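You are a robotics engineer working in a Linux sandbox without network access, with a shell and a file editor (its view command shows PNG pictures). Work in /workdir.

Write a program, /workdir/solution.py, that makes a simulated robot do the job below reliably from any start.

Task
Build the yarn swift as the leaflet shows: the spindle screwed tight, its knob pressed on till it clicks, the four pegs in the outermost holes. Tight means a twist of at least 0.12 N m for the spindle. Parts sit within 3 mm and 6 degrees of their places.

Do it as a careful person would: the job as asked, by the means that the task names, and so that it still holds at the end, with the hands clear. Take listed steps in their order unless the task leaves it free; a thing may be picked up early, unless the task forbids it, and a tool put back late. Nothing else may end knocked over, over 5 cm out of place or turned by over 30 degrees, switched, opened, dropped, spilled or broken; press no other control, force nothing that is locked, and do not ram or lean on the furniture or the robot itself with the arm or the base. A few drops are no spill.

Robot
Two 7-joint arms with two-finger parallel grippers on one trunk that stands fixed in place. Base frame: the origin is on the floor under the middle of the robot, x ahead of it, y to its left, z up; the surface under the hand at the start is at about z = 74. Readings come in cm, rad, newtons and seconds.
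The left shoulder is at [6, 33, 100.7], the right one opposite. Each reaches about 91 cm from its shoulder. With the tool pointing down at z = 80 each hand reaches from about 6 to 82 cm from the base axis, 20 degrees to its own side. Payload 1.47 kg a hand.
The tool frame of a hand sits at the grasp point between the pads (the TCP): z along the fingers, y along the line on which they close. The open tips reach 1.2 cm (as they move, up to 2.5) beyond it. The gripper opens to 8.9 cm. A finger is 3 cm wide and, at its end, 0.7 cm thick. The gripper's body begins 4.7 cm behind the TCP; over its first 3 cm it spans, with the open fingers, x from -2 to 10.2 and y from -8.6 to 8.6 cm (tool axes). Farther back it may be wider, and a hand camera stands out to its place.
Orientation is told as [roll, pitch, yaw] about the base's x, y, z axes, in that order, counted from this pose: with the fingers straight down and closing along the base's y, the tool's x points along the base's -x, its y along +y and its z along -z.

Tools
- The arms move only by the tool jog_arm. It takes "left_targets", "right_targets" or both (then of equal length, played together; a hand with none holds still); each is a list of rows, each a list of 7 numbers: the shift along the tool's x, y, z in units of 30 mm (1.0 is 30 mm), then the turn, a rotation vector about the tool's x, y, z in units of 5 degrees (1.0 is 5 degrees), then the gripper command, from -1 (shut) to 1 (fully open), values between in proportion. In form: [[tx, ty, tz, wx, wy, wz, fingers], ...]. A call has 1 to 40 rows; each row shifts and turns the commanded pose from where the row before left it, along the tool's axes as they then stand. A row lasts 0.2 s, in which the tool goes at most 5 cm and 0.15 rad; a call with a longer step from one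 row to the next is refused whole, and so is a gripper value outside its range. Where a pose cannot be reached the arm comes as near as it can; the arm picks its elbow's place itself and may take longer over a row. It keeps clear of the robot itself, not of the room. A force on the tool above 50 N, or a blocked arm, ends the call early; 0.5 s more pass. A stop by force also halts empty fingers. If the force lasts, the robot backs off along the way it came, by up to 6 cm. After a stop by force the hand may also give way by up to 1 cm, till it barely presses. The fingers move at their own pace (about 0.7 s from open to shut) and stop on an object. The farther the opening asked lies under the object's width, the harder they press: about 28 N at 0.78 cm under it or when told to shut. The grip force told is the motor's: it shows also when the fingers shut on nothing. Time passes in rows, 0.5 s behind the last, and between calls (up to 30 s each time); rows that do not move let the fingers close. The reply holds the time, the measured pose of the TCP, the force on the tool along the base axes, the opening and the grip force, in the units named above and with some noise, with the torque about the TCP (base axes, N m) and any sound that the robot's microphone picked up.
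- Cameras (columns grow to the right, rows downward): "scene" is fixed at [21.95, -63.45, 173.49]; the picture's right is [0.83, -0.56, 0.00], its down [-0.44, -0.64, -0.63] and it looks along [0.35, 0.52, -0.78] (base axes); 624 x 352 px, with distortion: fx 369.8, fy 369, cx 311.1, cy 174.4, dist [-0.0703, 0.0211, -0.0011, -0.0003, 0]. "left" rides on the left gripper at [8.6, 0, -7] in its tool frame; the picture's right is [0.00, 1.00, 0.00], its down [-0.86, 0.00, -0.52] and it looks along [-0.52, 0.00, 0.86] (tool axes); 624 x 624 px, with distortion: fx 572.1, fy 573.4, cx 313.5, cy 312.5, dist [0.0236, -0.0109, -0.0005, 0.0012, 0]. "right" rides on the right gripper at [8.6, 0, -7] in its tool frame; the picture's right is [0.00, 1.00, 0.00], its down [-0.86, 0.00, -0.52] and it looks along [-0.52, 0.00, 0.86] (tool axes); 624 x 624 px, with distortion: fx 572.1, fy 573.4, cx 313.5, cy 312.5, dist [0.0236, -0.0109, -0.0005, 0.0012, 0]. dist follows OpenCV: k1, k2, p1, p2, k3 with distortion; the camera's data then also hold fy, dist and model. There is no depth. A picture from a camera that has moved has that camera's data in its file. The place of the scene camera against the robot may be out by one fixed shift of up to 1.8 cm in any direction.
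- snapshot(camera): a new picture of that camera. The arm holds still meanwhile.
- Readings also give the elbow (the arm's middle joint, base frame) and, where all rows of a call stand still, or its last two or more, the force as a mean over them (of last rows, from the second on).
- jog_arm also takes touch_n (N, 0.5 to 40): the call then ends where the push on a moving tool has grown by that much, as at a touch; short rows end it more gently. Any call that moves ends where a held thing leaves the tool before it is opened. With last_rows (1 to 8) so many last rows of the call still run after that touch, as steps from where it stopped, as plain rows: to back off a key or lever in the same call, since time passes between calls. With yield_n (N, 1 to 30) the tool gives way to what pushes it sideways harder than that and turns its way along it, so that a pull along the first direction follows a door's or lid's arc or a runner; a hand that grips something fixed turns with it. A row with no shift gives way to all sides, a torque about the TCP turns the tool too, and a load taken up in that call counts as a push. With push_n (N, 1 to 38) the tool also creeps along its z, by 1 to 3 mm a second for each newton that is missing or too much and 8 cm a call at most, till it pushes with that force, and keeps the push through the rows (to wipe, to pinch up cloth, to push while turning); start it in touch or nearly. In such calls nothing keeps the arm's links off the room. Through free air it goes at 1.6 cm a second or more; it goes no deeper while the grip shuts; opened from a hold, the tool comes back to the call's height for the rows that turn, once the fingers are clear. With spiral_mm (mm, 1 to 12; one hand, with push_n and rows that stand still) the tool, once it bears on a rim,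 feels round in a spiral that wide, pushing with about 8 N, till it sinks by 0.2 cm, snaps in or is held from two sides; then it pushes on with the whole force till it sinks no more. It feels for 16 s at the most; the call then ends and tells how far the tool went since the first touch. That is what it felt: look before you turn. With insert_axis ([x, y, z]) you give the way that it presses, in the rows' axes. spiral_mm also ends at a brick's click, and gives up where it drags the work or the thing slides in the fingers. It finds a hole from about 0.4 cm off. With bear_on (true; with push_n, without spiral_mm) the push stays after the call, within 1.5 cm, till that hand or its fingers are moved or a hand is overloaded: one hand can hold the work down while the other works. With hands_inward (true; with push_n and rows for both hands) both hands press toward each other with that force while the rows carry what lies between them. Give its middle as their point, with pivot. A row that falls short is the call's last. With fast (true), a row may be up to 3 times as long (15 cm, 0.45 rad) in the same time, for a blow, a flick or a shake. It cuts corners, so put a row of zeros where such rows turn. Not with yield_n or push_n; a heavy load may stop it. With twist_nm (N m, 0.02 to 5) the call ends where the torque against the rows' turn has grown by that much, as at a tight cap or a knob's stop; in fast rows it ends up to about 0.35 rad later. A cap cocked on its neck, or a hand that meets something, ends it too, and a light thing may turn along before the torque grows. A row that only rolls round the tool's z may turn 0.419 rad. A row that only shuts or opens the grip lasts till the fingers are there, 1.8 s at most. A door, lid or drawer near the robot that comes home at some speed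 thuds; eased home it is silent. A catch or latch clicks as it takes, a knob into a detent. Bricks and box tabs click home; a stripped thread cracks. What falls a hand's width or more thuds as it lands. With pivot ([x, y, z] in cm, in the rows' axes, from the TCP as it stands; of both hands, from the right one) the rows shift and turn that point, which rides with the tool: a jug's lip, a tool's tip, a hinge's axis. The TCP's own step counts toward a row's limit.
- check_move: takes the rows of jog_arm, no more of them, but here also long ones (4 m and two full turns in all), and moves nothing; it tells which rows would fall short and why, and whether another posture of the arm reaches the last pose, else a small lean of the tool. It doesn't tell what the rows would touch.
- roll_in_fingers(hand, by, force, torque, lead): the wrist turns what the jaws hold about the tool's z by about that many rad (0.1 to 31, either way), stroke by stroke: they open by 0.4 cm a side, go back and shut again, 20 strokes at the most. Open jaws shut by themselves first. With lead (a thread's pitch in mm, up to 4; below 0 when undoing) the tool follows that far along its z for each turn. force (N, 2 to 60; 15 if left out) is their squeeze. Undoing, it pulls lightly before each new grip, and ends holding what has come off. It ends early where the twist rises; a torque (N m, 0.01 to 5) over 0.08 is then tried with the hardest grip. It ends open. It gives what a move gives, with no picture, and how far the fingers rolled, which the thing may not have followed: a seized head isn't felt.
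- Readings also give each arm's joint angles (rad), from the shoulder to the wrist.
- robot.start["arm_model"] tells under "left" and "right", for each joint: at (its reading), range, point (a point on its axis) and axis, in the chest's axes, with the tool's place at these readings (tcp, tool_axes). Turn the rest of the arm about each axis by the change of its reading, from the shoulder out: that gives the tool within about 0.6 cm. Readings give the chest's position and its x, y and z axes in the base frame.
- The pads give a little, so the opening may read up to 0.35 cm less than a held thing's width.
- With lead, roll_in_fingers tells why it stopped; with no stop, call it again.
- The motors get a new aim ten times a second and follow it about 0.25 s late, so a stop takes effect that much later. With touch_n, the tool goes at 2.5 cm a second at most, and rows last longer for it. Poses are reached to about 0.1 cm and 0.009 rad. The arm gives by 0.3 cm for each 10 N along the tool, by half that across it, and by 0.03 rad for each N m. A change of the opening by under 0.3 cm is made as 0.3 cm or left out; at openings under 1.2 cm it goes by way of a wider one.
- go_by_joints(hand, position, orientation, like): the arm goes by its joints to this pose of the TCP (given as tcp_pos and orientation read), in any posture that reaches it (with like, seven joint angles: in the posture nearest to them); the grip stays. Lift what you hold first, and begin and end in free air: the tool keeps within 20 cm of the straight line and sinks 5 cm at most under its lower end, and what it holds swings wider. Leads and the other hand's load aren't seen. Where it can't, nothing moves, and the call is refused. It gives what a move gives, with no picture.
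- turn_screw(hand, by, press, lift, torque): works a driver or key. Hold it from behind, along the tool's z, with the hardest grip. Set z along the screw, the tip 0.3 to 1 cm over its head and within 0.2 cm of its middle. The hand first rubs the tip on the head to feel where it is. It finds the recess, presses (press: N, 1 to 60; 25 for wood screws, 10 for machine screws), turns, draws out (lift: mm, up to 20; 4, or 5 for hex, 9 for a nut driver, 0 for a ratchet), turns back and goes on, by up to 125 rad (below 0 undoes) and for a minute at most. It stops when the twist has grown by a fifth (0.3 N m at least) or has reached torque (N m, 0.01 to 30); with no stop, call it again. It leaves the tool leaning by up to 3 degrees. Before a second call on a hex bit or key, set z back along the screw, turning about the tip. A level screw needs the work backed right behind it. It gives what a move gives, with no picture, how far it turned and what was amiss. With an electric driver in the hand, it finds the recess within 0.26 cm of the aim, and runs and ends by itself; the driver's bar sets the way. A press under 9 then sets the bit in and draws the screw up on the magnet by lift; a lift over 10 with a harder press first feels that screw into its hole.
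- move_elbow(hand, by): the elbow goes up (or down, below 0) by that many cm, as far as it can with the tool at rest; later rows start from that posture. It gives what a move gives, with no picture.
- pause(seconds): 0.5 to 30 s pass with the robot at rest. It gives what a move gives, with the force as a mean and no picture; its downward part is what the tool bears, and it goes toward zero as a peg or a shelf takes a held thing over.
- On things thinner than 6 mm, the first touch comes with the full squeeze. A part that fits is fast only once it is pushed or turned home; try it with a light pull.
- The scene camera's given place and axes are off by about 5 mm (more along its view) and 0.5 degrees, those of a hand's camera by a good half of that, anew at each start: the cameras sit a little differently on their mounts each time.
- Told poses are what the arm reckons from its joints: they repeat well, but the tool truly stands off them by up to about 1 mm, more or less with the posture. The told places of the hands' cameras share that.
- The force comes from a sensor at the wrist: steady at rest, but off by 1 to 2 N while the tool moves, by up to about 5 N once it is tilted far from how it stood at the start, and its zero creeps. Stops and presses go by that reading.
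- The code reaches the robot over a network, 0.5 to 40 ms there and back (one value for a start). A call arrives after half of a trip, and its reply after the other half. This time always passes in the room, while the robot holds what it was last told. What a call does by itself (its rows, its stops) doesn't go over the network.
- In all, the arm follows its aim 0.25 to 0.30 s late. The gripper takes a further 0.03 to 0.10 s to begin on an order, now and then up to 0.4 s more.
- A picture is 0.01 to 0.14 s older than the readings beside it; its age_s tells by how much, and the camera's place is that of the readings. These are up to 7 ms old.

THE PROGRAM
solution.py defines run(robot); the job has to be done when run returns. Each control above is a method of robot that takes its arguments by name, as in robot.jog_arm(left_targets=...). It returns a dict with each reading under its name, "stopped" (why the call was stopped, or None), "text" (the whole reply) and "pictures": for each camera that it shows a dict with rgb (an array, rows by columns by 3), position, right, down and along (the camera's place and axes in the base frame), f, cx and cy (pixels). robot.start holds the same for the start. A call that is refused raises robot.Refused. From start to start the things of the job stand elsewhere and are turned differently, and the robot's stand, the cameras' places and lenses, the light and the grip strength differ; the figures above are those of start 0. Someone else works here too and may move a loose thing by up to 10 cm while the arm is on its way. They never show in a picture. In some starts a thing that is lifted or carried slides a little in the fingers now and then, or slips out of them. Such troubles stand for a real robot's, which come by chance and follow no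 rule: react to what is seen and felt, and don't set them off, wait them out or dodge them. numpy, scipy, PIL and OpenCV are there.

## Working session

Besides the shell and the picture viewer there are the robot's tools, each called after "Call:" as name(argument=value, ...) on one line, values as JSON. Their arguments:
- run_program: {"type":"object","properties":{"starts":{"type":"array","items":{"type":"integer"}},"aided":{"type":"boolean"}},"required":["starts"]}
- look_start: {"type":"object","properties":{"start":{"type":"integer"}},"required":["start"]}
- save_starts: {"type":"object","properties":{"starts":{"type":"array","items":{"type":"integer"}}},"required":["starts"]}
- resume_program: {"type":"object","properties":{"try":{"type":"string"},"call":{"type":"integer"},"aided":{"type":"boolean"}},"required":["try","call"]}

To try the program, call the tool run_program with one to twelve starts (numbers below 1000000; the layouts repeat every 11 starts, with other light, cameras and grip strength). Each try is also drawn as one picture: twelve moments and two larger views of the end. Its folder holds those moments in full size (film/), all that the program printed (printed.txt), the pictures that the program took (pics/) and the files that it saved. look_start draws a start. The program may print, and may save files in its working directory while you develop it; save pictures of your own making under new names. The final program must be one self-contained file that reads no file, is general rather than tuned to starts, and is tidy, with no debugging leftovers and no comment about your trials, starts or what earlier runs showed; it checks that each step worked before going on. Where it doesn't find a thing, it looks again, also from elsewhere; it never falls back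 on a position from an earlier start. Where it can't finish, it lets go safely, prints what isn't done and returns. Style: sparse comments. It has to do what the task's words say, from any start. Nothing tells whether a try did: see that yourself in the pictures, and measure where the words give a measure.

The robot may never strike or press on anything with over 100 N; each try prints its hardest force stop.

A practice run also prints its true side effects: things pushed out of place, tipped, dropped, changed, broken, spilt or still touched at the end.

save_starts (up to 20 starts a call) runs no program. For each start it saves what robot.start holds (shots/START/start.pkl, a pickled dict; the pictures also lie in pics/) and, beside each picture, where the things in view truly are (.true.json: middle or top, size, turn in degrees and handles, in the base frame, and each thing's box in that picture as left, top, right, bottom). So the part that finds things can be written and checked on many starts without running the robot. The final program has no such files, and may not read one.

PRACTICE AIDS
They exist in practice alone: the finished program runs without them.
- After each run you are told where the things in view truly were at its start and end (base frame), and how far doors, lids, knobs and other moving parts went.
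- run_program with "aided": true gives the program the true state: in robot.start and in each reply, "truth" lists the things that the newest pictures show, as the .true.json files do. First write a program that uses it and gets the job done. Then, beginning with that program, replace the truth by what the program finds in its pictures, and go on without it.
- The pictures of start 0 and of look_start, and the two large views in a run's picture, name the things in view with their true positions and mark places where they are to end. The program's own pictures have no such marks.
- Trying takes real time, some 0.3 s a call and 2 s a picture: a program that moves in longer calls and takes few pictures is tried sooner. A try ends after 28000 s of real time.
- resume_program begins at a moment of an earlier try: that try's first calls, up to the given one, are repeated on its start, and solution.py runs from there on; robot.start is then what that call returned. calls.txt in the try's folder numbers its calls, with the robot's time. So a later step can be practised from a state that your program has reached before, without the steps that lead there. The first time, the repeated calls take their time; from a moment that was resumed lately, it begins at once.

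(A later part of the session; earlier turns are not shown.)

```bash
cd /workdir; cat src/i_job.py
```

```text
# ---------------------------------------------------------------- handling

PROBES = [np.zeros(3)] + [radius * heading(i * np.pi / 3 + 3.5 * radius) for radius in (0.17, 0.32) for i in (0, 2, 4, 1, 3, 5)]
STOUT = ("washer", "blue arm", "white arm", "hub disc")


def liking(marks):
    """A cost for tool poses close to marked ones: (arm, pose, cost) each."""
    def favour(arm, p, R):
        return sum(cost * ((norm(p - pose.p) < 0.8) & (np.sum(R * pose.R, (1, 2)) > 2.975))
                   for other, pose, cost in marks if other is arm)
    return favour


def close(a, b):
    return a.gap(b) @ np.array([1, 8]) < 2.2


def sits(thing, station):
    off = thing.pose.p - station.pose.p
    if not station.entry:
        return thing.station is station
    return norm(off[:2]) < 0.5 and off[2] < 0.28 and angle(thing.pose.axis, station.pose.axis) < 6 * DEG


class Handler(Cell):
    """Picks parts up, sets them down, and clears up after what goes wrong."""

    def __init__(self, robot):
        super().__init__(robot)
        self.moving, self.nudged, self.patience = [], [], 25

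    def insist(self, step):
        """Repeats a step until it tells that it is done."""
        for _ in range(20):
            try:
                self.recover()
                if step():
                    return
            except Trouble as trouble:
                self.patience -= 5 if isinstance(trouble, Stuck) else 1
                if self.patience < 0:
                    raise
                print(f"Trying again: {trouble}.")
        raise Stuck("a step failed time and again")

    def recover(self):
        """Empties the hands and finds what is lost."""
        for arm in self.arms:
            if arm.held:
                self.leave(arm, self.refuge(arm))
        self.search()

    def refuge(self, arm):
        """Where the held part can be put down; if the fingers reach past it, from a little above the table."""
        spots = waypoints(arm.held, self.things)
        for lift in 0, 0.5, 1.2, 2.5:
            stations = [Station(spot.support, spot.local.moved(lift * Z), spot.entry, spot.cost) for spot in spots
                        if not lift or spot.support.kind == "board"]
            costs = [self.stance(arm, station)[0] + station.cost + 3 * (station.entry > 0) for station in stations]
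            if np.isfinite(min(costs, default=np.inf)):
                return stations[np.argmin(costs)]
        raise Trouble(f"there is no place to put the {arm.held.kind} down")

    def approach(self, arm, tool, width, focus=None):
        hover = tool.back(HOVER)
        self.inspect(arm, [self.beside(arm, hover, width + SPARE), hover], width + SPARE, focus)

    def grip(self, arm, tool, width, kind):
        """Closes in from the hover pose and shuts the fingers."""
        if abs(arm.opening - width - SPARE) > 0.05:
            arm.fingers(width + SPARE)
        arm.settle(tool.back(HOVER), 0.08)
        for _ in range(2):
            if arm.feel(tool, 3.5):
                if norm(arm.pose.p - tool.p) > 0.4:
                    arm.run(line(arm.pose, tool.back(HOVER)))
                    raise Trouble(f"the fingers met something on their way to the {kind}")
                arm.run([arm.pose.moved(0.1 * Z)])
                break
            if norm(arm.pose.p - tool.p) < 0.08:
                break
        arm.span = width
        arm.fingers(0)
        if abs(arm.read("width") - width) > 0.2 + 0.05 * width:
            self.release(arm)
            raise Trouble(f"the fingers did not close on the {kind} as planned")

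    def release(self, arm):
        arm.held = None
        arm.fingers(arm.span + SPARE)
        arm.run(line(arm.pose, arm.pose.back(HOVER), 1.0))

    def take(self, route, failed):
        """Picks the part up; returns the arm and the station to bring it to, or None if it has to be planned anew."""
        thing, looked = route.thing, []
        if thing.kind == "knob" and not thing.entry:
            self.examine(thing)
        for _ in range(5):
            if self.lost or any(sits(thing, goal) for goal in route.goals):
                return None
            choice = route.first_move(liking(failed + looked))
            if choice is None:
                return self.unblock(route)
            arm, tool, grip, station = choice
            width = route.grips.widths[grip]
            if looked and looked[0][0] is arm and close(looked[0][1], tool):
                break
            self.approach(arm, tool, width, thing)
            looked = [(arm, tool, -1.5)]
        else:
            raise Trouble(f"the {thing.kind} does not keep still")
        failed.append((arm, tool, 1.5))
        self.grip(arm, tool, width, thing.kind)
        arm.held, arm.hold = thing, route.grips.poses[grip].inv().moved(arm.pose.local(tool.p) * [1, 0, 1])
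        entry, origin, thing.entry, thing.station = thing.entry, thing.station, 0.0, None
        corners = [arm.pose.moved(shift) for shift in (0 * Z, 0.45 * Z, 0.45 * Z + route.slide, route.slide + max(entry + 2.5, 5) * Z)]
        if arm.follow([pose for a, b in zip(corners, corners[1:]) for pose in line(a, b, 0.5)], touch_n=8):
            arm.feel(tool)
            thing.entry, thing.station = entry, origin
            self.release(arm)
            raise Trouble(f"the {thing.kind} does not come free")
        return arm, station

    def stance(self, arm, station, favour=None):
        """The cost and the tool's pose for setting the held part down at the station."""
        grips = Grips([arm.hold.inv()], [arm.span], [0])
        stances = Stances([arm], arm.held, grips, station.pose, station.entry, self.things, favour, ease=0.2)
        return stances.costs[0, 0], stances.tool(0, 0)

    def aim(self, arm, station):
        """Brings the held part over the station; returns the tool's pose that seats it, by close pictures."""
        thing, looked, above = arm.held, [], (station.entry + 1.0) * Z
        for _ in range(5):
            cost, tool = self.stance(arm, station, liking(looked))
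            if not np.isfinite(cost) or self.in_the_way(thing.at(station.pose), 0.1):
                raise Trouble(f"there is no room to set the {thing.kind} down")
            if looked and close(looked[0][1], tool):
                return tool
            try:
                views = self.inspect(arm, [self.beside(arm, tool.moved(above), None), tool.moved(above)])
            except Moved:
                looked = []
                continue
            if thing.shape.round and station.support.kind != "board" and station.support not in self.base:
                self.correct(arm, views, [station.support], (6, 4, 3), station.mouth)
            looked = [(arm, tool, -3.0)]
        raise Trouble(f"the {thing.kind}'s place does not keep still")

    def leave(self, arm, station):
        """Sets the held part down at the station and looks whether it stays there."""
        thing = arm.held
        for count in (4, 7) if thing.kind == "knob" else (4, 7, 13):
            seat = self.aim(arm, station)
            if self.insert(arm, seat, station, PROBES[:count if station.entry and thing.kind not in STOUT else 1]):
                thing.station, thing.entry = station, station.entry
                self.release(arm)
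                self.inspect(arm, [arm.pose], focus=thing)
                return
        raise Trouble(f"the {thing.kind} does not go in")

    def insert(self, arm, seat, station, probes):
        """Lowers the held part to its seat; where it bears on a rim, feels for the hole around that place."""
        lower = self.ease_in if station.rocks else self.push_in
        rim = station.entry
        for probe in probes:
            arm.settle(seat.moved(probe + (rim + 0.35) * Z))
            if lower(arm, seat.moved(probe), station.entry):
                return True
            left = arm.pose.p[2] - seat.p[2]
            rim = max(left, station.entry)
            arm.run(line(arm.pose, arm.pose.moved((rim + 0.35 - left) * Z), 0.3), still=2)
        return False

    @staticmethod
    def push_in(arm, seat, entry):
        def left():
            return arm.pose.p[2] - seat.p[2]

        mouth = seat.moved(max(entry - 0.35, 0) * Z)
        arm.follow(line(arm.pose, mouth, 0.13) + line(mouth, seat.moved(-0.15 * Z), 0.25), touch_n=3)
        if entry and arm.held.kind in STOUT:
            for _ in range(3):
                before = left()
                if before > 0.25:
                    arm.feel(arm.pose.moved(-(before + 0.1) * Z), 6, 0.2)
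                if left() > max(before - 0.15, 0.35):
                    arm.follow([], 3, push_n=4, spiral_mm=3, insert_axis=(-Z @ arm.pose.R).tolist())
                    break
        elif 0.25 < left() < entry - 0.2:
            arm.feel(arm.pose.moved(-(left() + 0.1) * Z), 6, 0.15)
        return left() < (max(0.25, 0.3 * entry) if entry else 0.6)

    @staticmethod
    def ease_in(arm, seat, entry):
        """Stops just short of the seat: the least push rocks the rotor, which flips pegs out as it drops back."""
        unloaded = arm.read("contact_force")
        for left in min(entry, 0.75), 0.6, 0.45, 0.3:
            touched = arm.follow(line(arm.pose, seat.moved(left * Z), 0.15), still=3, touch_n=3)
            push = arm.read("contact_force") - unloaded
            if touched or push[2] > 1.1 + (left < 0.4) * norm(push[:2]):
                return False
        return True

    def in_the_way(self, ghost, margin):
        return [thing for thing in self.free if thing not in self.moving and footprint_gap(ghost, thing) < margin and
                thing.pose(thing.shape.points)[:, 2].max() > ghost.pose(ghost.shape.points)[:, 2].min() - 0.3]

    def bring(self, thing, goals):
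        """Moves a part until the pictures show it at one of the goals."""
        routes, failed = [], []

        def step():
            if any(sits(thing, goal) or goal.support in self.lost + self.free for goal in goals):
                return True
            if len(goals) == 1:
                self.clear(thing, goals[0])
            route = routes.pop() if routes else Route(self.arms, thing, goals, self.things)
            taken = self.take(route, failed)
            if taken:
                self.leave(*taken)
                routes.append(route)
            return False

        self.moving.append(thing)
        try:
            self.insist(step)
        finally:
            self.moving.remove(thing)

    def park(self, thing):
        self.bring(thing, waypoints(thing, self.things))

    def clear(self, part, goal):
        """Parks the parts that are where this one is to go, or that it would put out of reach."""
        ghost, others = part.at(goal.pose), self.but(part)
        for thing in self.free:
            if thing in self.moving or footprint_gap(ghost, thing) > 6:
                continue
            if part.shape.round:
                hinders = thing in self.in_the_way(ghost, 0.5)
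            else:
                grips = grips_of(thing.kind)
                now, then = ((Stances(self.arms, thing, grips, thing.pose, thing.entry, room).costs + grips.costs).min()
                             for room in (others, others + [ghost]))
                hinders = footprint_gap(ghost, thing) < 0.7 or then > now + 2
            if hinders:
                self.park(thing)

    def unblock(self, route):
        """Gets at the route's part by moving another part or the rotor aside, or by shoving it into the open."""
        thing, ends = route.thing, [route.thing, route.thing.at(route.goals[0].pose)]
        neighbours = sorted((other for other in self.free if other not in self.moving),
                            key=lambda other: min(footprint_gap(end, other) for end in ends))
        for count in range(1, min(len(neighbours), 4) + 1):
            for aside in [neighbours[count - 1:count], neighbours[:count]][:count]:
                if Route(self.arms, thing, route.goals, self.but(*aside)).first_move():
                    return self.park(aside[-1])
        if not thing.entry:
            away = thing.middle - self.foot.pose.p
            by = wrap(np.arctan2(away[1], away[0]) - self.rotor[0].pose.yaw - np.pi / 4, np.pi / 2) if self.rotor else 0
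            if norm(away) < 24 and abs(by) > 0.15 and self.swivel(self.rotor, self.rotor[0], by) or self.nudge(thing):
                return None
        self.refute(thing)
        raise Stuck(f"no way was found to handle the {thing.kind}")

    def nudge(self, thing):
        def worth(option):
            return option[0] + sum(2 for tool, slide in self.nudged if norm(tool.p - option[2].p) < 4 and slide @ option[3] > 0)

        options, before = list(nudges(self.arms, thing, self.things)), thing.middle
        if not options:
            return False
        _, arm, tool, slide = min(options, key=worth)
        self.approach(arm, tool, 0.0, thing)
        if self.lost or norm(thing.middle - before) > 0.5:
            return True
        tool = tool.moved(thing.middle - before)
        self.nudged.append((tool, slide))
        arm.fingers(0)
        if not arm.feel(tool.moved(0.45 * Z), 3):
            arm.feel(tool, 3, 0.15)
        if norm(arm.pose.p - tool.p) < 1:
            arm.feel(arm.pose.moved(slide), 10)
        arm.run([arm.pose.moved(0.3 * Z)])
        arm.feel(arm.pose.back(HOVER), 6, 1.0)
        thing.pose = thing.pose.moved(slide)
        self.lose(thing)
        return True

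    def swivel(self, group, bar, by):
        """Turns the base or the rotor about the spindle by one of its bars, if that can be gripped."""
        grips = grips_of(bar.kind)
        stances = Stances(self.arms, bar, grips, bar.pose, 0.0, self.things)
        costs = stances.costs + grips.costs
        best, grip = np.unravel_index(np.argmin(costs), costs.shape)
        if not np.isfinite(costs.min()):
            return False
        arm, hold = self.arms[best], bar.pose.inv() @ stances.tool(best, grip)
        self.approach(arm, bar.pose @ hold, grips.widths[grip])
        self.grip(arm, bar.pose @ hold, grips.widths[grip], bar.kind)
        start, hub, by = arm.pose, self.foot.pose.p, np.clip(by, -0.5, 0.5)
        arm.follow([start.turned(turn(Z * yaw), hub) for yaw in np.linspace(0, by, int(abs(by) / 0.03) + 3)], touch_n=10)
        move(group, Pose().turned(turn(Z * wrap(arm.pose.yaw - start.yaw)), hub))
        self.release(arm)
        return True


# ---------------------------------------------------------------- the job

class Builder(Handler):
    def __init__(self, robot):
        super().__init__(robot)
        foot, blue, white, cross_foot, *self.pegs, washer, hub_disc, knob, crank_grip, spindle, crank_pin = self.parts
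        self.spindle, self.knob, self.facing = spindle, knob, None
        self.places = {
            cross_foot: Station(foot, level([0, 0, 0], np.pi / 2), 2.4),
            spindle: Station(foot, Pose([0, 0, 0.4]), 2.0),
            washer: Station(spindle, Pose([0, 0, 3.2]), 4.5),
            blue: Station(spindle, level([0, 0, 3.97], np.pi / 4), 3.7),
            white: Station(blue, level([0, 0, 0], -np.pi / 2), 3.7),
            hub_disc: Station(spindle, Pose([0, 0, 5.77]), 1.9),
            knob: Station(spindle, Pose([0, 0, 6.7]), 1.0),
            **{peg: Station(bar, Pose([side * PEG_HOLE, 0, 0.3]), 1.5, rocks=True)
               for peg, (bar, side) in zip(self.pegs, [(white, -1), (white, 1), (blue, 1), (blue, -1)])},
            crank_pin: Station(white, Pose([CRANK_HOLE, 0, 0.3]), 1.5, rocks=True),
            crank_grip: Station(crank_pin, Pose([0, 0, 2.1]), 4.1, rocks=True),
        }

    @property
    def missing(self):
        return [thing for thing in self.places if thing not in self.base + self.rotor]

    @property
    def clicked(self):
        return max(self.heard.rfind("snap"), self.heard.rfind("click")) > self.heard.rfind("pop")

    def build(self):
        self.survey()
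        if np.sin(self.foot.pose.yaw) > 0:
            self.foot.pose = self.foot.pose @ level([0, 0, 0], np.pi)
        self.facing = self.foot.pose.yaw
        self.assemble()

    def assemble(self):
        for _ in range(3):
            while self.missing:
                self.mount(self.missing[0])
                if self.knob in self.base and not self.clicked:
                    self.base.remove(self.knob)
            self.insist(self.true_up)
            if not self.missing:
                return
        raise Trouble("parts keep leaving their places")

    def mount(self, thing):
        if thing is self.spindle:
            self.insist(self.tighten)
        elif thing is self.knob:
            self.heard = ""
            self.insist(self.press)
        else:
            thing = self.easiest_peg(thing) if thing in self.pegs else thing
            self.bring(thing, [self.places[thing]])
        for arm in self.arms:
            arm.balked.clear()
        place = self.places[thing]
        if place.support in self.base + self.rotor:
            thing.station, thing.pose = place, level(place.pose.p, thing.pose.yaw) if thing.kind == "blue arm" else place.pose
            (self.rotor if thing.kind == "blue arm" or place.support in self.rotor else self.base).append(thing)

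    def easiest_peg(self, first):
        """Gives the first peg's hole to the free peg that is easiest to bring there."""
        def effort(peg):
            direct = Route(self.arms, peg, [self.places[first]], self.things, direct=True)
            direct.first_move()
            return min(direct.cost, FAIR + HOP) + 0.01 * norm(peg.middle - self.places[first].mouth)

        best = min((peg for peg in self.pegs if peg in self.free), key=effort, default=first)
        self.places[first], self.places[best] = self.places[best], self.places[first]
        return best

    def tighten(self):
        """Runs the spindle down by its collar, stroke by stroke, and proves the twist with a slow last stroke."""
        def collar(yaw):
            return Pose(self.foot.pose.p + 5.35 * Z, tool_axes(outward + np.pi + yaw))

        def stroke(count, step, twist):
            arm.settle(collar(2.1), 0.06)
            arm.fingers(0)
            if abs(arm.read("width") - 3.0) > 0.35:
                arm.fingers(4.6)
                raise Trouble("the fingers did not close on the spindle's collar")
            path = [arm.pose @ level([0, 0, 0], step * max(i, 0)) for i in range(-3, count + 1)]
            stopped = arm.follow(path, push_n=7, twist_nm=twist)
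            arm.fingers(4.6)
            arm.run([collar(yaw) for yaw in np.linspace(wrap(arm.pose.yaw - collar(0).yaw), 2.1, 16)])
            return "torque" in (stopped or "")

        spindle, seat, arm = self.spindle, self.places[self.spindle], self.nearest_arm
        fresh = spindle.station is not seat
        if fresh:
            self.bring(spindle, [Station(self.foot, Pose([0, 0, 1.15]), 1.25)])
        outward = np.arctan2(*(self.foot.pose.p - arm.chain.shoulder)[1::-1])
        hover = collar(2.1).back(HOVER)
        self.inspect(arm, [self.beside(arm, hover, 4.6), hover], 4.6, spindle)
        if self.lost or not close(hover, collar(2.1).back(HOVER)):
            return False
        arm.settle(collar(2.1).back(HOVER), 0.08)
        if arm.feel(collar(2.1)):
            raise Trouble("the fingers met something on their way to the collar")
        spindle.station = seat
        snug = any(stroke(*((14, 0.3) if fresh and i < 5 else (35, 0.12)), 0.09) for i in range(12))
        tight = snug and stroke(36, 0.0175, 0.19)
        arm.run(line(arm.pose, collar(2.1).back(HOVER)))
        self.inspect(arm, [self.beside(arm, hover, 4.6), hover], 4.6, spindle)
        if not (tight and spindle in self.things and sits(spindle, seat)):
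            raise Trouble("the spindle is not yet tight on its seat")
        return True

    def press(self):
        """Sets the knob on the spindle's tip and presses it with the shut fingertips until it clicks."""
        knob, seat = self.knob, self.places[self.knob]
        self.bring(knob, [Station(self.spindle, Pose([0, 0, 6.85]), 0.85)])
        grips = Grips([Pose([0, 0, 2.3 + finger_reach(0)], tool_axes(0))], [0.0], [0])
        stances = Stances(self.arms, knob, grips, seat.pose, 1.0, self.things)
        best, hub = np.argmin(stances.costs[:, 0]), seat.pose.p
        arm, tool = self.arms[best], stances.tool(best, 0)
        self.inspect(arm, [tool.back(3)], 0.0, knob)
        if self.lost:
            return False
        tool = tool.moved(seat.pose.p - hub)
        arm.settle(tool.back(1.2), 0.08)
        if not arm.feel(tool.back(-0.3), 3, 0.25):
            arm.run(line(arm.pose, tool.back(HOVER)))
            raise Trouble("the knob is not under the fingertips")
        for force in 16, 24, 32, 38:
            if not self.clicked:
                arm.follow([], 10, push_n=force, yield_n=2)
        arm.follow(line(arm.pose, arm.pose.back(HOVER)))
        arm.run(line(arm.pose, tool.back(HOVER)))
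        if not self.clicked:
            raise Trouble("the knob did not click")
        return True

    def true_up(self):
        """Looks the swift over: takes back what has left its place, and turns base and rotor as the leaflet shows."""
        views = [view.shaded() for view in self.overview(self.nearest_arm)]
        for thing in self.rotor[2:]:
            before = thing.pose
            if showing(views, thing, self.things) and not (self.on_station(thing, views) > LIKELY and sits(thing, thing.station)):
                self.lose(thing)
            thing.pose = before
        if self.missing:
            return True
        blue, cross_foot = self.rotor[0], self.base[1]
        for group, bar, off, most in ((self.base + self.rotor, cross_foot, self.foot.pose.yaw - self.facing, 5 * DEG),
                                      (self.rotor, blue, blue.pose.yaw - self.places[blue].pose.yaw, 4 * DEG)):
            if abs(wrap(off)) > most and self.swivel(group, bar, -wrap(off)):
                return False
        return True

    def withdraw(self):
        """Puts down what the hands hold and takes them out of the way."""
        for arm in self.arms:
            with contextlib.suppress(Trouble):
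                if arm.held:
                    self.recover()
            with contextlib.suppress(Trouble):
                if arm.held:
                    arm.feel(arm.pose.moved(-25 * Z), 3)
                    self.release(arm)
        with contextlib.suppress(Trouble):
            self.make_way_for(None)


def run(robot):
    builder = Builder(robot)
    try:
        builder.build()
        print("The yarn swift is built.")
    except Trouble as trouble:
        undone = ", ".join(thing.kind for thing in builder.missing) or "the last look at the swift"
        print(f"Stopped: {trouble}. Not done: {undone}.")
    builder.withdraw()
```

```bash
cd /workdir; cat src/e_sight.py src/f_find.py
```

```text
# ---------------------------------------------------------------- pictures

def sample(image, uv):
    flat = np.asarray(uv, np.float32).reshape(-1, 2)
    grid = np.concatenate([flat, np.zeros((1024 - len(flat) % 1024, 2), np.float32)]).reshape(-1, 1024, 2)
    values = cv2.remap(image, grid, None, cv2.INTER_LINEAR, borderMode=cv2.BORDER_REPLICATE)
    return values.reshape(-1, *image.shape[2:])[:len(flat)].reshape(*uv.shape[:-1], *image.shape[2:])


def disc(radius):
    return cv2.getStructuringElement(cv2.MORPH_ELLIPSE, (2 * radius + 1,) * 2)


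def likeness(colours, paint, shade=0.0):
    """How well white-balanced colours go with paints (by index), from 0 to 1; shade allows them to be darker."""
    red, green, blue = np.moveaxis(np.log(colours + 6), -1, 0)
    traits = np.stack([red - green, blue - green, np.maximum(np.maximum(red, green), blue) - np.log(106)], -1)
    low, high = np.moveaxis(np.float32(list(COLOURS.values()))[paint], -2, 0)
    off = np.maximum(np.maximum(low - np.float32([0, 0, shade]) - traits, traits - high), 0) / np.float32([0.06, 0.06, 0.15])
    return np.exp(-0.5 * np.sum(off ** 2, -1))


class View:
    """A hand camera's picture, freed of distortion and colour cast."""

    def __init__(self, picture, width, mount, tint):
        axes = np.array([picture[key] for key in ("right", "down", "along")]).T
        self.tool = Pose(picture["position"], turn(turn_of(axes))) @ CAMERA.inv()
        self.focal = np.array([picture["f"], picture.get("fy", picture["f"])])
        self.centre = np.array([picture["cx"], picture["cy"]])
        self.size, self.width = np.array(picture["rgb"].shape[1::-1]), width
        lens = np.r_[np.c_[np.diag(self.focal), self.centre], [Z]]
        maps = cv2.initUndistortRectifyMap(lens, np.array(picture.get("dist", np.zeros(5))), None, lens,
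                                           self.size.tolist(), cv2.CV_32FC1)
        image = cv2.remap(np.float32(picture["rgb"]), *maps, cv2.INTER_LINEAR, borderMode=cv2.BORDER_REPLICATE)
        self.image = cv2.GaussianBlur(image, (0, 0), 0.8) / np.float32(tint)
        self.pose, self.paints, self.shade = self.tool @ mount, {}, 0.0
        self.open = np.zeros(self.size[::-1], np.uint8)
        self.open[7:-7, 7:-7] = 1
        balls = hand_balls(round(self.width, 1))
        centres, radii = self.tool(balls[balls[:, 2] > -5, :3]), balls[balls[:, 2] > -5, 3]
        for uv, radius in zip(self.pixels(centres), radii * self.focal[0] / self.pose.local(centres)[:, 2]):
            cv2.circle(self.open, np.round(uv).astype(int), int(1.1 * radius), 0, -1)
        self.open = cv2.morphologyEx(self.open, cv2.MORPH_OPEN, disc(12))

    def pixels(self, points):
        local = self.pose.local(points)
        return local[..., :2] / np.maximum(local[..., 2:], 0.5) * self.focal + self.centre

    def rays(self, uv):
        return np.c_[(uv - self.centre) / self.focal, np.ones(len(uv))] @ self.pose.R.T

    def on_level(self, uv, height):
        rays = self.rays(uv)
        return self.pose.p + rays * ((height - self.pose.p[2]) / np.minimum(rays[:, 2], -0.05))[:, None]

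    def paint(self, index):
        if index not in self.paints:
            like = likeness(self.image[::2, ::2], index, self.shade)
            self.paints[index] = cv2.resize(np.uint8(255 * like), self.size.tolist())
        return self.paints[index]

    def shaded(self):
        """The same view, with allowance for the hand's shadow."""
        view = copy.copy(self)
        view.shade, view.paints = 1.0, {}
        return view

    def commands(self, points):
        """Whether points are near enough and seen steeply enough to be clear of glare."""
        return (angle(self.pose.p - points, Z) < 62 * DEG) & (norm(self.pose.p - points) < 65)

    def cells(self, uv):
        """Index arrays (row, column) for pixel places."""
        return tuple(np.moveaxis(np.clip(uv + 0.5, 0, self.size - 1).astype(int), -1, 0)[::-1])

    def silhouettes(self, things):
        mask = np.zeros_like(self.open)
        for thing in things:
            uv = self.pixels(thing.pose(thing.shape.points))
            cv2.fillConvexPoly(mask, cv2.convexHull(np.round(uv).astype(np.int32)), 1)
        return mask

    def around(self, point, radius):
        """The same view with only the surroundings of a point left open."""
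        view, window = copy.copy(self), np.zeros_like(self.open)
        centre = np.round(np.clip(self.pixels(point), -2000, 2000)).astype(int)
        view.open = self.open * cv2.circle(window, centre, int(radius * self.focal[0] / norm(point - self.pose.p)), 1, -1)
        return view

    def baring(self, held):
        """The same view, open where a held part is in front of the fingers."""
        view, points = copy.copy(self), held.pose(held.shape.points)
        front, window = points[self.tool.local(points)[:, 0] > 1.8], np.zeros_like(self.open)
        if len(front) > 2:
            cv2.fillConvexPoly(window[7:-7, 7:-7], cv2.convexHull(np.round(self.pixels(front) - 7).astype(np.int32)), 1)
        view.open = self.open | cv2.dilate(window, disc(5))
        return view

    def spread_edges(self):
        """For eight directions, how near a clear edge of that direction is (0 to 255)."""
        gx, gy = (cv2.Sobel(self.image, cv2.CV_32F, *order, scale=1 / 8) for order in ((1, 0), (0, 1)))
        a, b = np.sum(gx * gx - gy * gy, -1), np.sum(2 * gx * gy, -1)
        strength, direction = np.clip((np.hypot(a, b) ** 0.5 - 4) / 6, 0, 1) * self.open, np.arctan2(b, a) / 2
        layers = [np.uint8(255 * strength * (np.abs(wrap(direction - i * np.pi / 8, np.pi)) < 0.33)) for i in range(8)]
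        return np.array([cv2.blur(cv2.dilate(layer, disc(3)), (5, 5)) for layer in layers])

    def outline(self, thing, others=(), hand=True):
        """The thing's edge samples that show: index, silhouette flag, pixel place and outward normal."""
        shape, pose, eye = thing.shape, thing.pose, self.pose.p
        index, rim = shape.contour(pose.local(eye))
        points = pose(shape.points[index])
        uv = self.pixels(points)
        shown = self.open[self.cells(uv)] > 0 if hand else ((uv > 8) & (uv < self.size - 9)).all(1)
        shown &= (points[:, 2] > TABLE - 0.8) | (thing.kind != "board")
        shown[shown] = self.unhidden(points[shown], thing, others)
        index, rim, points, uv = index[shown], rim[shown], points[shown], uv[shown]
        normal = unit(self.pixels(points + 0.02 * shape.tangents[index] @ pose.R.T) - uv)[:, ::-1] * [1, -1]
        outward = self.pixels(points + 0.02 * (shape.one[index] + shape.other[index]) @ pose.R.T) - uv
        return index, rim, uv, normal * np.where(np.sum(normal * outward, 1) < 0, -1, 1)[:, None]

    def faces(self, thing, others=()):
        """The index of the thing's skin samples that show."""
        points = thing.pose(thing.shape.skin)
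        facing = np.sum(unit(self.pose.p - points) * (thing.shape.skin_normals @ thing.pose.R.T), 1) > 0.45
        index = np.flatnonzero(facing & (self.open[self.cells(self.pixels(points))] > 0))
        return index[self.unhidden(points[index], thing, others)]

    def unhidden(self, points, thing, others):
        shown, eye = np.ones(len(points), bool), self.pose.p
        for other in [] if others is None else [thing] + [other for other in others if other is not thing]:
            a, b = other.middle - eye, thing.middle - eye
            if shown.any() and angle(a, b) < 1.3 * (other.shape.radius / norm(a) + thing.shape.radius / norm(b)):
                shown[shown] = ~other.shape.hides(other.pose.local(points[shown]), other.pose.local(eye),
                                                  -0.04 if other is thing else 0.0)
        return shown

    def nearest_edges(self, uv, normal, reach, paint=None):
        """Along each normal, the offset of the likeliest edge within reach, and how clear that edge is."""
        steps = np.arange(-reach - 3, reach + 4)
        places = uv[:, None] + normal[:, None] * steps[:, None]
        colours = sum(sample(self.image, places + side * normal[:, None, ::-1] * [1, -1]) for side in (-1.5, 0, 1.5)) / 3
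        slope = norm(colours[:, 2:] - colours[:, :-2])[:, 1:-1] / 2
        before, here, after, offsets = slope[:, :-2], slope[:, 1:-1], slope[:, 2:], steps[3:-3]
        clear = np.where((here >= before) & (here > after), np.maximum(here - 2.5, 0) / (here + 5), 0)
        if paint is not None:
            own = likeness(colours, paint[:, None], self.shade)
            clear = clear * np.where(paint[:, None] < 0, 1, (0.2 + 0.8 * own[:, :-6]) * (1 - 0.4 * own[:, 6:]))
        best = np.arange(len(uv)), np.argmax(clear * np.exp(-(offsets / reach) ** 2), 1)
        bend = np.minimum(before[best] - 2 * here[best] + after[best], -1e-6)
        return offsets[best[1]] + np.clip(0.5 * (before[best] - after[best]) / bend, -0.5, 0.5), clear[best]


def align(pairs, slack, frame, reaches, others=(), hand=True):
    """Moves the things of (thing, view) pairs as one body onto the pictures' edges.

    slack: how far the body may be off along and about the axes of frame. Returns the motion.
    """
    things, moved = list({id(thing): thing for thing, _ in pairs}.values()), Pose()
    for reach in reaches:
        matches = []
        for thing, view in pairs:
            index, rim, uv, normal = view.outline(thing, others, hand)
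            if len(index) > 2:
                offset, clear = view.nearest_edges(uv, normal, reach, np.where(rim, thing.shape.paint[index], -1))
                matches.append((thing, view, index, uv + normal * offset[:, None], normal, clear * (0.4 + 0.6 * rim)))
        for _ in range(3):
            off = frame.inv() @ moved @ frame
            stiffness = np.diag(np.array(slack, float) ** -2)
            pull = -stiffness @ np.r_[off.p, turn_of(off.R)]
            for thing, view, index, goal, normal, weight in matches:
                points = thing.pose(thing.shape.points[index])
                miss, local = np.sum(normal * (goal - view.pixels(points)), 1), view.pose.local(points)
                slope = np.c_[normal, -np.sum(normal * local[:, :2], 1) / local[:, 2]] * view.focal[0] / local[:, 2:]
                slope = slope @ view.pose.R.T @ frame.R
                J = np.c_[slope, np.cross(frame.local(points) - off.p, slope)]
                weight = weight / (1 + (3 * miss / reach) ** 2) ** 2 / reach ** 2
                stiffness, pull = stiffness + J.T @ (J * weight[:, None]), pull + J.T @ (weight * miss)
            step = np.linalg.solve(stiffness, pull)
            change = frame @ Pose(off.p + step[:3], turn(step[3:]) @ off.R) @ frame.inv() @ moved.inv()
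            moved = change @ moved
            for thing in things:
                thing.pose = change @ thing.pose
    return moved


def fit(things, views, slack, reaches=(10, 6, 4, 3), others=(), frame=None):
    frame = frame or Pose(things[0].middle)
    return align(list(itertools.product(things, views)), slack, frame, reaches, others)


class FingerEdges:
    """The straight edges of both fingertips that the hand's camera sees, at one opening."""

    def __init__(self, width):
        y, z = width / 2 - 0.0015 * (width - 4), finger_reach(width)
        ends = np.array([[(-1.452, 0, -0.7), (-1.452, 0, -1.9)], [(-1.1, 0, -0.22), (1.0, 0, -0.22)],
                         [(1.521, 0.35, -0.256), (1.521, 0.585, -0.256)], [(1.601, 0.685, -0.6), (1.601, 0.685, -1.5)]])
        ends = np.concatenate([(ends + [0, y, z]) * [1, side, 1] for side in (-1, 1)])
        self.points = np.concatenate([np.linspace(*pair, 12) for pair in ends])
        self.tangents = self.one = self.other = np.repeat(unit(ends[:, 1] - ends[:, 0]), 12, 0)
        self.paint, self.middle, self.radius = np.full(len(self.points), -1), np.zeros(3), 0.0

    def contour(self, eye):
        return np.arange(len(self.points)), np.ones(len(self.points), bool)


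def camera_mount(views):
    """Where the camera sits on the hand, from pictures of the fingers at several openings."""
    pairs = [(Thing(None, CAMERA.inv(), shape=FingerEdges(view.width)), view) for view in views]
    shifts = np.array(list(itertools.product(np.arange(-0.7, 0.71, 0.05), repeat=2))) @ np.eye(3)[:2]
    shifts = np.concatenate([shifts + depth * Z for depth in np.arange(-1.2, 1.21, 0.15)])
    hits = 0
    for fingers, view in pairs:
        view.pose, view.open = Pose(), np.ones_like(view.open)
        index, _, _, normal = view.outline(fingers, hand=False)
        uv = view.pixels(fingers.pose(fingers.shape.points[index]) + shifts[:, None])
        hits = hits + view.spread_edges[(directions(normal), *view.cells(uv))].sum(1)
    for fingers, _ in pairs:
        fingers.pose = fingers.pose.moved(shifts[np.argmax(hits)])
    align(pairs, [1, 1, 1, 0.02, 0.02, 0.02], Pose(), (8, 5, 3, 3, 2), hand=False)
    return pairs[0][0].pose.inv()


def directions(normal):
    return np.round(np.arctan2(normal[:, 1], normal[:, 0]) / (np.pi / 8)).astype(int) % 8


# ---------------------------------------------------------------- finding things

FREE = [1.5, 1.5, 1.5, 0.4, 0.4, 0.4]
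LEVEL = [1.5, 1.5, 0.01, 0.001, 0.001, 0.2]
RESTING = [1.0, 1.0, 0.04, 0.008, 0.008, 0.2]
RESTS = {"peg": (0, 92), "spindle": (0, 103), "crank pin": (0, 97), "crank grip": (0, 90), "knob": (0, 55, 80, 105, 130, 155, 180),
         "washer": (0, 30, 90), "hub disc": (0, 30, 90)}
LEANS = (20, 42, 65, 125, 150)


def spaced(count, most):
    return np.linspace(0, count - 1, min(count, most)).astype(int)


def evidence(thing, shifts, view, others=()):
    """For the thing moved by each shift: edge hits, edge samples, paint hits and paint samples in the view."""
    sums, shape = np.zeros((4, len(shifts))), thing.shape
    index, rim, _, normal = view.outline(thing, others, hand=False)
    some = spaced(len(index), 70)
    cells = view.cells(view.pixels(thing.pose(shape.points[index[some]]) + shifts[:, None]))
    weight = view.open[cells] * (0.4 + 0.6 * rim[some]) * len(index) / max(len(some), 1)
    sums[:2] = np.sum(weight * view.spread_edges[(directions(normal[some]), *cells)], 1) / 255, weight.sum(1)
    index = view.faces(thing, others)
    for paint in np.unique(shape.skin_paint[index]):
        own = index[shape.skin_paint[index] == paint]
        cells = view.cells(view.pixels(thing.pose(shape.skin[own[spaced(len(own), 20)]]) + shifts[:, None]))
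        sums[2:] += np.mean(view.open[cells] * view.paint(paint)[cells], 1) / 255 * len(own), \
            np.mean(view.open[cells], 1) * len(own)
    return sums


def merit(sums):
    return sums[0] / (sums[1] + 12) * (0.1 + 0.9 * sums[2] / (sums[3] + 2))


def best_shift(thing, shifts, views, others=()):
    scores = merit(sum(evidence(thing, shifts, view, others) for view in views))
    return scores.max(), thing.pose.moved(shifts[np.argmax(scores)])


def close_evidence(thing, views, others=()):
    sums = np.zeros(4)
    for view in views:
        index, rim, uv, normal = view.outline(thing, others)
        if len(index) > 2:
            offset, clear = view.nearest_edges(uv, normal, 4)
            weight, pixel = 0.25 + 0.75 * rim, view.focal[0] / norm(thing.middle - view.pose.p)
            sums[:2] += weight @ (np.minimum(clear / 0.35, 1) / (1 + (offset / (1 + 0.03 * pixel)) ** 4)), weight.sum()
        index = view.faces(thing, others)
        colours = sample(view.image, view.pixels(thing.pose(thing.shape.skin[index])))
        sums[2:] += likeness(colours, thing.shape.skin_paint[index], view.shade).sum(), len(index)
    return sums


def agreement(thing, views, others=()):
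    """How well the pictures bear the thing out where it is held to be (0 to 1)."""
    return merit(close_evidence(thing, views, others))


def rest_turns(kind, leaning):
    shape = SHAPES[kind]
    for tilt in np.array(RESTS.get(kind, (0,)) + LEANS * (leaning and shape.round and kind != "knob")) * DEG:
        span = (2 * np.pi * np.sin(tilt) if shape.round else np.pi / 1.5) * shape.radius
        count = int(span / 0.7) + 1
        for yaw in np.arange(count) * (2 * np.pi if shape.round else np.pi) / count:
            yield turn(Z * yaw) @ turn(Y * tilt)


def ground(points, board):
    """The height of the board or of the table under points."""
    return np.where((np.abs(board.pose.local(points)[..., :2]) < board.shape.high[:2]).all(-1), BOARD_TOP, TABLE)


def seeds(view, paint, known, spacing):
    """A grid of pixels close to unexplained patches of a paint."""
    pixel = view.focal[0] / norm(view.on_level(view.centre[None], BOARD_TOP)[0] - view.pose.p)
    taken = view.silhouettes([thing for thing in known if paint in thing.shape.skin_paint and thing.kind != "leaflet"])
    free = 1 - cv2.dilate(taken, disc(4))
    patches = cv2.morphologyEx(np.uint8(view.paint(paint) > 110) * view.open * free, cv2.MORPH_OPEN, disc(2))
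    if PAINTS[paint] in ("wood", "dark", "white"):
        borders = [cv2.morphologyEx(view.silhouettes([thing]), cv2.MORPH_GRADIENT, disc(13)) if thing.kind == "board"
                   else cv2.dilate(view.silhouettes([thing]), disc(9)) for thing in known if not thing.loose]
        patches = patches * (view.spread_edges.max(0) > 200) * (sum(borders) == 0)
    close = (cv2.distanceTransform(np.uint8(patches == 0), cv2.DIST_L2, 3) < 1.2 * pixel) & (free > 0)
    step = int(pixel * spacing)
    uv = np.argwhere(close[::step, ::step])[:, ::-1] * step
    places = view.on_level(uv, TABLE)
    return uv[on_table(places, 1.5) & view.commands(places)]


def on_table(points, margin=0.0):
    return (np.abs(points[..., :2] - TABLE_MIDDLE) < TABLE_HALF - margin).all(-1)


def guesses(kind, view, known, leaning):
    """Poses (score, pose) that one picture suggests for a thing that is not among the known ones."""
    shape, board = SHAPES[kind], next(thing for thing in known if thing.kind == "board")
    paint = PAINTS.index("pink") if kind == "peg" else np.bincount(shape.skin_paint).argmax()
    anchor = shape.skin[shape.skin_paint == paint].mean(0) * Z
    uv = seeds(view, paint, known, 0.3 if shape.round else 0.6)
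    tiles, found = uv // (156 if shape.round else 312) @ [1, 100], []
    for R in rest_turns(kind, leaning) if len(uv) else []:
        height = (R @ anchor)[2] - (shape.points @ R[2]).min()
        places = view.on_level(uv, ground(view.on_level(uv, BOARD_TOP + height), board) + height)
        for tile in np.unique(tiles):
            some = places[tiles == tile]
            found.append(best_shift(Thing(kind, Pose(some.mean(0) - R @ anchor, R)), some - some.mean(0), [view], None))
    return found


def laid(thing, supports):
    """The pose in which the thing comes to rest on the supports if it sinks and tips from where it is."""
    pose, shape = thing.pose, thing.shape
    samples = np.concatenate([shape.points[spaced(len(shape.points), 900)], shape.skin])
    supports = [other for other in supports if other is not thing and
                other.shape.distance(other.pose.local(thing.middle)) < shape.radius + 1]
    for tip in (0.0,) if thing.kind == "knob" else (0.15, 0.15, 0.08, 0.03):
        points, centre = pose(samples), pose(shape.balls[:, :3].mean(0))
        points = points[points[:, 2] < points[:, 2].min() + 3.2]
        floor = np.full(len(points), TABLE)
        for other in supports:
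            probe = points + 0.7 * Z
            for _ in range(8):
                gap = other.shape.distance(other.pose.local(probe))
                probe = probe - gap[:, None] * Z
            floor = np.where((np.abs(gap) < 0.03) & (probe[:, 2] < points[:, 2] + 0.7), np.maximum(floor, probe[:, 2]), floor)
        rise, a, b = linprog([1, 0, 0], -np.c_[np.ones(len(points)), (points - centre)[:, :2]], points[:, 2] - floor,
                             bounds=[(None, None), (-tip, tip), (-tip, tip)]).x
        pose = pose.turned(turn([b, -a, 0]), centre).moved(rise * Z)
    return pose


def knob_misfit(knob, axes, view, known):
    """For each axis: how badly the knob's green silhouette and dark bore go with it, and where its centre then shows."""
    centre, spokes = knob.pose(KNOB_CENTRE), np.array([heading(a) for a in np.arange(40) * np.pi / 20])
    frame, spots = Pose(centre, swing(Z, centre - view.pose.p)), grid(X, Y, 2.25, 0.03)
    red, green, blue = np.log(sample(view.image, view.pixels(frame(spots))) + 6).T
    mask = cv2.morphologyEx(np.uint8(green > np.maximum(red + 0.12, blue)).reshape(151, 151), cv2.MORPH_OPEN, disc(4))
    rim = frame(1.6 * spokes)
    shown = (view.open[view.cells(view.pixels(rim))] > 0) & view.unhidden(rim, knob, known)
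    if mask.mean() < 0.12 or shown.sum() < 24:
        return None
    extent = (spots[mask.ravel() > 0] @ spokes[shown].T).max(0)
    expected = 1.4 * np.cos(np.maximum(50 * DEG - angle(-axes[:, None], spokes[shown] @ frame.R.T), 0))
    slack = np.c_[spokes[shown, :2], np.ones(shown.sum())]
    shifts, errors = np.linalg.lstsq(slack, (extent - expected).T, rcond=None)[:2]
    centres = frame(shifts.T * [1, 1, 0])
    rings = np.array([0.3 * spokes[::5], 0.75 * spokes[::5]]) @ frame.R.T
    rings = rings - frame.axis * (rings @ axes.T / np.maximum(axes @ frame.axis, 0.2)).transpose(2, 0, 1)[..., None]
    bore, face = np.sort(np.log(sample(view.image, view.pixels((centres - 0.9 * axes)[:, None, None] + rings))[..., 1] + 6)).swapaxes(0, 1)
    contrast = np.clip(face[:, 2] - bore[:, -3] - 0.1, -0.2, 0.3) * np.clip(4 * axes @ frame.axis - 1, 0, 1)
    return np.sqrt(errors / shown.sum()) - 0.2 * contrast, centres


def knob_facing(knob, views, known):
    """The knob's pose; each picture is judged by itself, as the signs are smaller than the errors between them."""
    turns = [np.eye(3)] + [turn(Z * yaw) @ turn(Y * tilt * DEG) for tilt in range(55, 180, 4) for yaw in np.arange(0, 6.28, 0.1)]
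    axes = np.array(turns)[:, :, 2]
    judged = [(view, *misfit) for view in views for misfit in [knob_misfit(knob, axes, view, known)] if misfit]
    if not judged:
        return knob.pose
    # In a hole the knob stays much as it was laid; on level ground it stands upright or rolls well over.
    cradled = knob.station and knob.station.pose.axis[2] < 0.5
    doubt = 0.02 * angle(axes, knob.station.pose.axis) if cradled else (axes[:, 2] < 1) * (0.006 + 0.014 * (axes[:, 2] > -0.05))
    best = np.argmin(np.mean([misfit for _, misfit, _ in judged], 0) + doubt)
    pose = Pose(knob.pose(KNOB_CENTRE) - turns[best] @ KNOB_CENTRE, turns[best])
    for _ in range(2):
        pose = laid(knob.at(pose.moved(0.4 * Z)), known)
        seen = [view.on_level(view.pixels(centres[best:best + 1]), pose(KNOB_CENTRE)[2])[0] for view, _, centres in judged]
        pose = pose.moved(np.mean(seen, 0) - pose(KNOB_CENTRE))
    return pose


def crank_side(arm, views):
    """The white arm's pose with the red ring on the proper side."""
    ring = np.array([[CRANK_HOLE, 0, 1.8] + 0.9 * heading(a) for a in range(6)])
    red = [sum(likeness(sample(view.image, view.pixels(arm.pose(ring * [side, 1, 1]))), PAINTS.index("red")).sum()
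               for view in views) for side in (1, -1)]
    return arm.pose @ level([0, 0, 0], np.pi * (red[1] > red[0] + 1))


def settled(thing, views, known):
    """Fits a roughly placed thing to the pictures, resting on what is under it; returns how well they agree."""
    known = [other for other in known if other is not thing]
    fit([thing], views, FREE, (12, 8, 5, 3), known)
    if not thing.shape.round and 0.2 < agreement(thing, views, known) < 0.65:
        thing.pose = max((thing.pose @ Pose(slide * X) for slide in np.linspace(-11, 11, 89)),
                         key=lambda pose: agreement(thing.at(pose), views, known))
        fit([thing], views, FREE, (8, 5, 3), known)
    trials = [(agreement(thing, views, known), 0.0, thing.pose)]
    if trials[0][0] < 0.2:
        return trials[0][0]
    rests, starts = [], [thing.pose]
    if thing.kind == "knob":
        starts = [Pose(thing.pose(KNOB_CENTRE) - 0.5 * KNOB_CENTRE), knob_facing(thing, views, known)]
    for start, supports in itertools.product(starts, (known, [other for other in known if other.kind == "board"])):
        pose = laid(thing.at(start), supports)
        if not any(norm(pose.p - rest.p) < 0.1 and angle(pose.axis, rest.axis) < 0.02 for rest in rests):
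            rests.append(pose)
            trial = thing.at(pose)
            fit([trial], views, RESTING, (8, 5, 3), known)
            trials.append((agreement(trial, views, known), 0.15, trial.pose))
    quality, _, thing.pose = max(trials, key=lambda trial: trial[0] + trial[1] - 0.2 * len(overlap(thing.at(trial[2]), known)))
    if thing.kind == "white arm":
        thing.pose = crank_side(thing, views)
    return quality


def shifted(knob, views, known):
    """Fits the knob's place alone; returns how well the pictures agree, unless it has rolled."""
    motion = fit([knob], views, [0.5, 0.5, 0.1, 1e-4, 1e-4, 1e-4], (12, 8, 5, 3), known)
    return agreement(knob, views, known) * (norm(motion.p) < 0.7)


def find(kind, views, known, count, least, refuted=()):
    """Up to count things of a kind that the pictures show, with at least that agreement, besides the known ones."""
    leads = [(score, Thing(kind, pose), view) for view in views for score, pose in guesses(kind, view, known, least < SURE)]
    leads.sort(key=lambda lead: -lead[0])
    tried, found = [], []
    for score, thing, view in leads:
        sure = [other for quality, other in found if quality > SURE]
        if score < 0.15 + 0.3 * (len(sure) >= count) or len(tried) >= 7 + 3 * count:
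            break
        if any(alike(thing, other) for other in tried) or count > 1 and overlap(thing, sure):
            continue
        tried.append(thing.at(thing.pose))
        seeing = [other for other in views if len(other.outline(thing, None)[0]) > 8]
        ray = unit(thing.middle - view.pose.p)
        thing.pose = best_shift(thing, np.arange(-7.2, 1.1, 0.4)[:, None] * ray, seeing, known)[1]
        quality = settled(thing, seeing, known)
        if thing.pose(thing.shape.points)[:, 2].min() > TABLE - 0.6 and not overlap(thing, known, 0.45):
            found.append((quality, thing))
    chosen = []
    for quality, thing in sorted(found, key=lambda pair: -pair[0]):
        doubt = any(other.kind == kind and alike(thing, other) for other in refuted)
        if quality > (SURE if doubt else least) and len(chosen) < count and not overlap(thing, chosen):
            chosen.append(thing)
    return chosen


def alike(a, b):
    """Whether two guesses are much the same."""
    column = 2 if a.shape.round else 0
    sense = a.pose.R[:, column] @ b.pose.R[:, column]
    same_way = a.kind == "knob" or (sense if a.shape.round else abs(sense)) > 0.93
    return same_way and norm(a.middle - b.middle) < 0.4 * a.shape.radius + 0.3


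def overlap(thing, others, depth=0.3):
    """Those of the others into which the thing reaches."""
    points = thing.pose(np.concatenate([thing.shape.skin, thing.shape.balls[:, :3]]))
    return [other for other in others if other is not thing and other.shape.distance(other.pose.local(points)).min() < -depth]


def find_board(views):
    """The board with its racks, and the leaflet behind it."""
    grey = np.concatenate([view.on_level(np.argwhere((view.paint(PAINTS.index("grey")) * view.open)[::8, ::8] > 200)[:, ::-1] * 8,
                                         BOARD_TOP) for view in views])
    plan = np.zeros((2 * np.array(TABLE_HALF[::-1])).astype(int), np.uint8)
    cells = np.round(grey[:, :2] - TABLE_MIDDLE + TABLE_HALF).astype(int)
    plan[tuple(cells[((cells >= 0) & (cells < plan.shape[::-1])).all(1)].T[::-1])] = 1
    plan = cv2.morphologyEx(cv2.morphologyEx(plan, cv2.MORPH_CLOSE, disc(1)), cv2.MORPH_OPEN, disc(2))
    cover = cv2.blur(np.float32(plan), (34, 82), borderType=cv2.BORDER_CONSTANT)
    if cover.max() < 0.4:
        raise Trouble("the work board is not in sight")
    rough = np.r_[np.array(cv2.minMaxLoc(cover)[3]) + TABLE_MIDDLE - TABLE_HALF, TABLE]
    grid = np.array([(x, y, 0) for x in np.arange(-4, 4.1, 0.4) for y in np.arange(-5, 5.1, 0.4)])
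    trials = [best_shift(Thing("board", level(rough, yaw * DEG)), grid, views) for yaw in range(-6, 7)]
    board = Thing("board", max(trials, key=lambda trial: trial[0])[1], loose=False)
    things = [board] + [Thing(kind, board.pose @ level([x, y, 0.9], yaw * DEG), loose=False) for kind, x, y, yaw in FIXTURES]
    fit(things, views, LEVEL, (12, 8, 5, 4), things)
    grid = np.array([(x, y, 0) for x in np.arange(-2, 5, 0.5) for y in np.arange(-14, 14.1, 0.5)])
    leaflet = Thing("leaflet", board.pose @ Pose([18, 0, 0]), loose=False)
    leaflet.pose = best_shift(leaflet, grid, views)[1]
    fit([leaflet], views, LEVEL, (10, 5))
    return things + [leaflet]


def register(views, things):
    """Evens out the small errors of the views' poses, so that all of them agree on the given things."""
    for view in views:
        copies = [thing.at(thing.pose) for thing in things]
        frame = Pose(view.on_level(view.centre[None], BOARD_TOP)[0])
        view.pose = fit(copies, [view], [0.2, 0.2, 0.05, 0.003, 0.003, 0.004], (8, 5, 3), copies, frame).inv() @ view.pose


def white_balance(views):
    """The camera's tint, taking the commonest dull colour in the pictures for the grey board."""
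    colours = []
    for view in views:
        uv = np.argwhere(view.open[::6, ::6])[:, ::-1] * 6
        places = view.on_level(uv, BOARD_TOP)
        colours.append(sample(view.image, uv[on_table(places)]))
    colours = np.concatenate(colours) + 1
    chroma = np.log(colours[:, ::2] / colours[:, 1:2])
    middle = np.array([-0.03, 0.06])
    for width in (0.25, 0.15, 0.08, 0.05):
        near = norm(chroma - middle) < width
        middle = np.median(chroma[near], 0)
    return np.median(colours[near], 0) / 100
```

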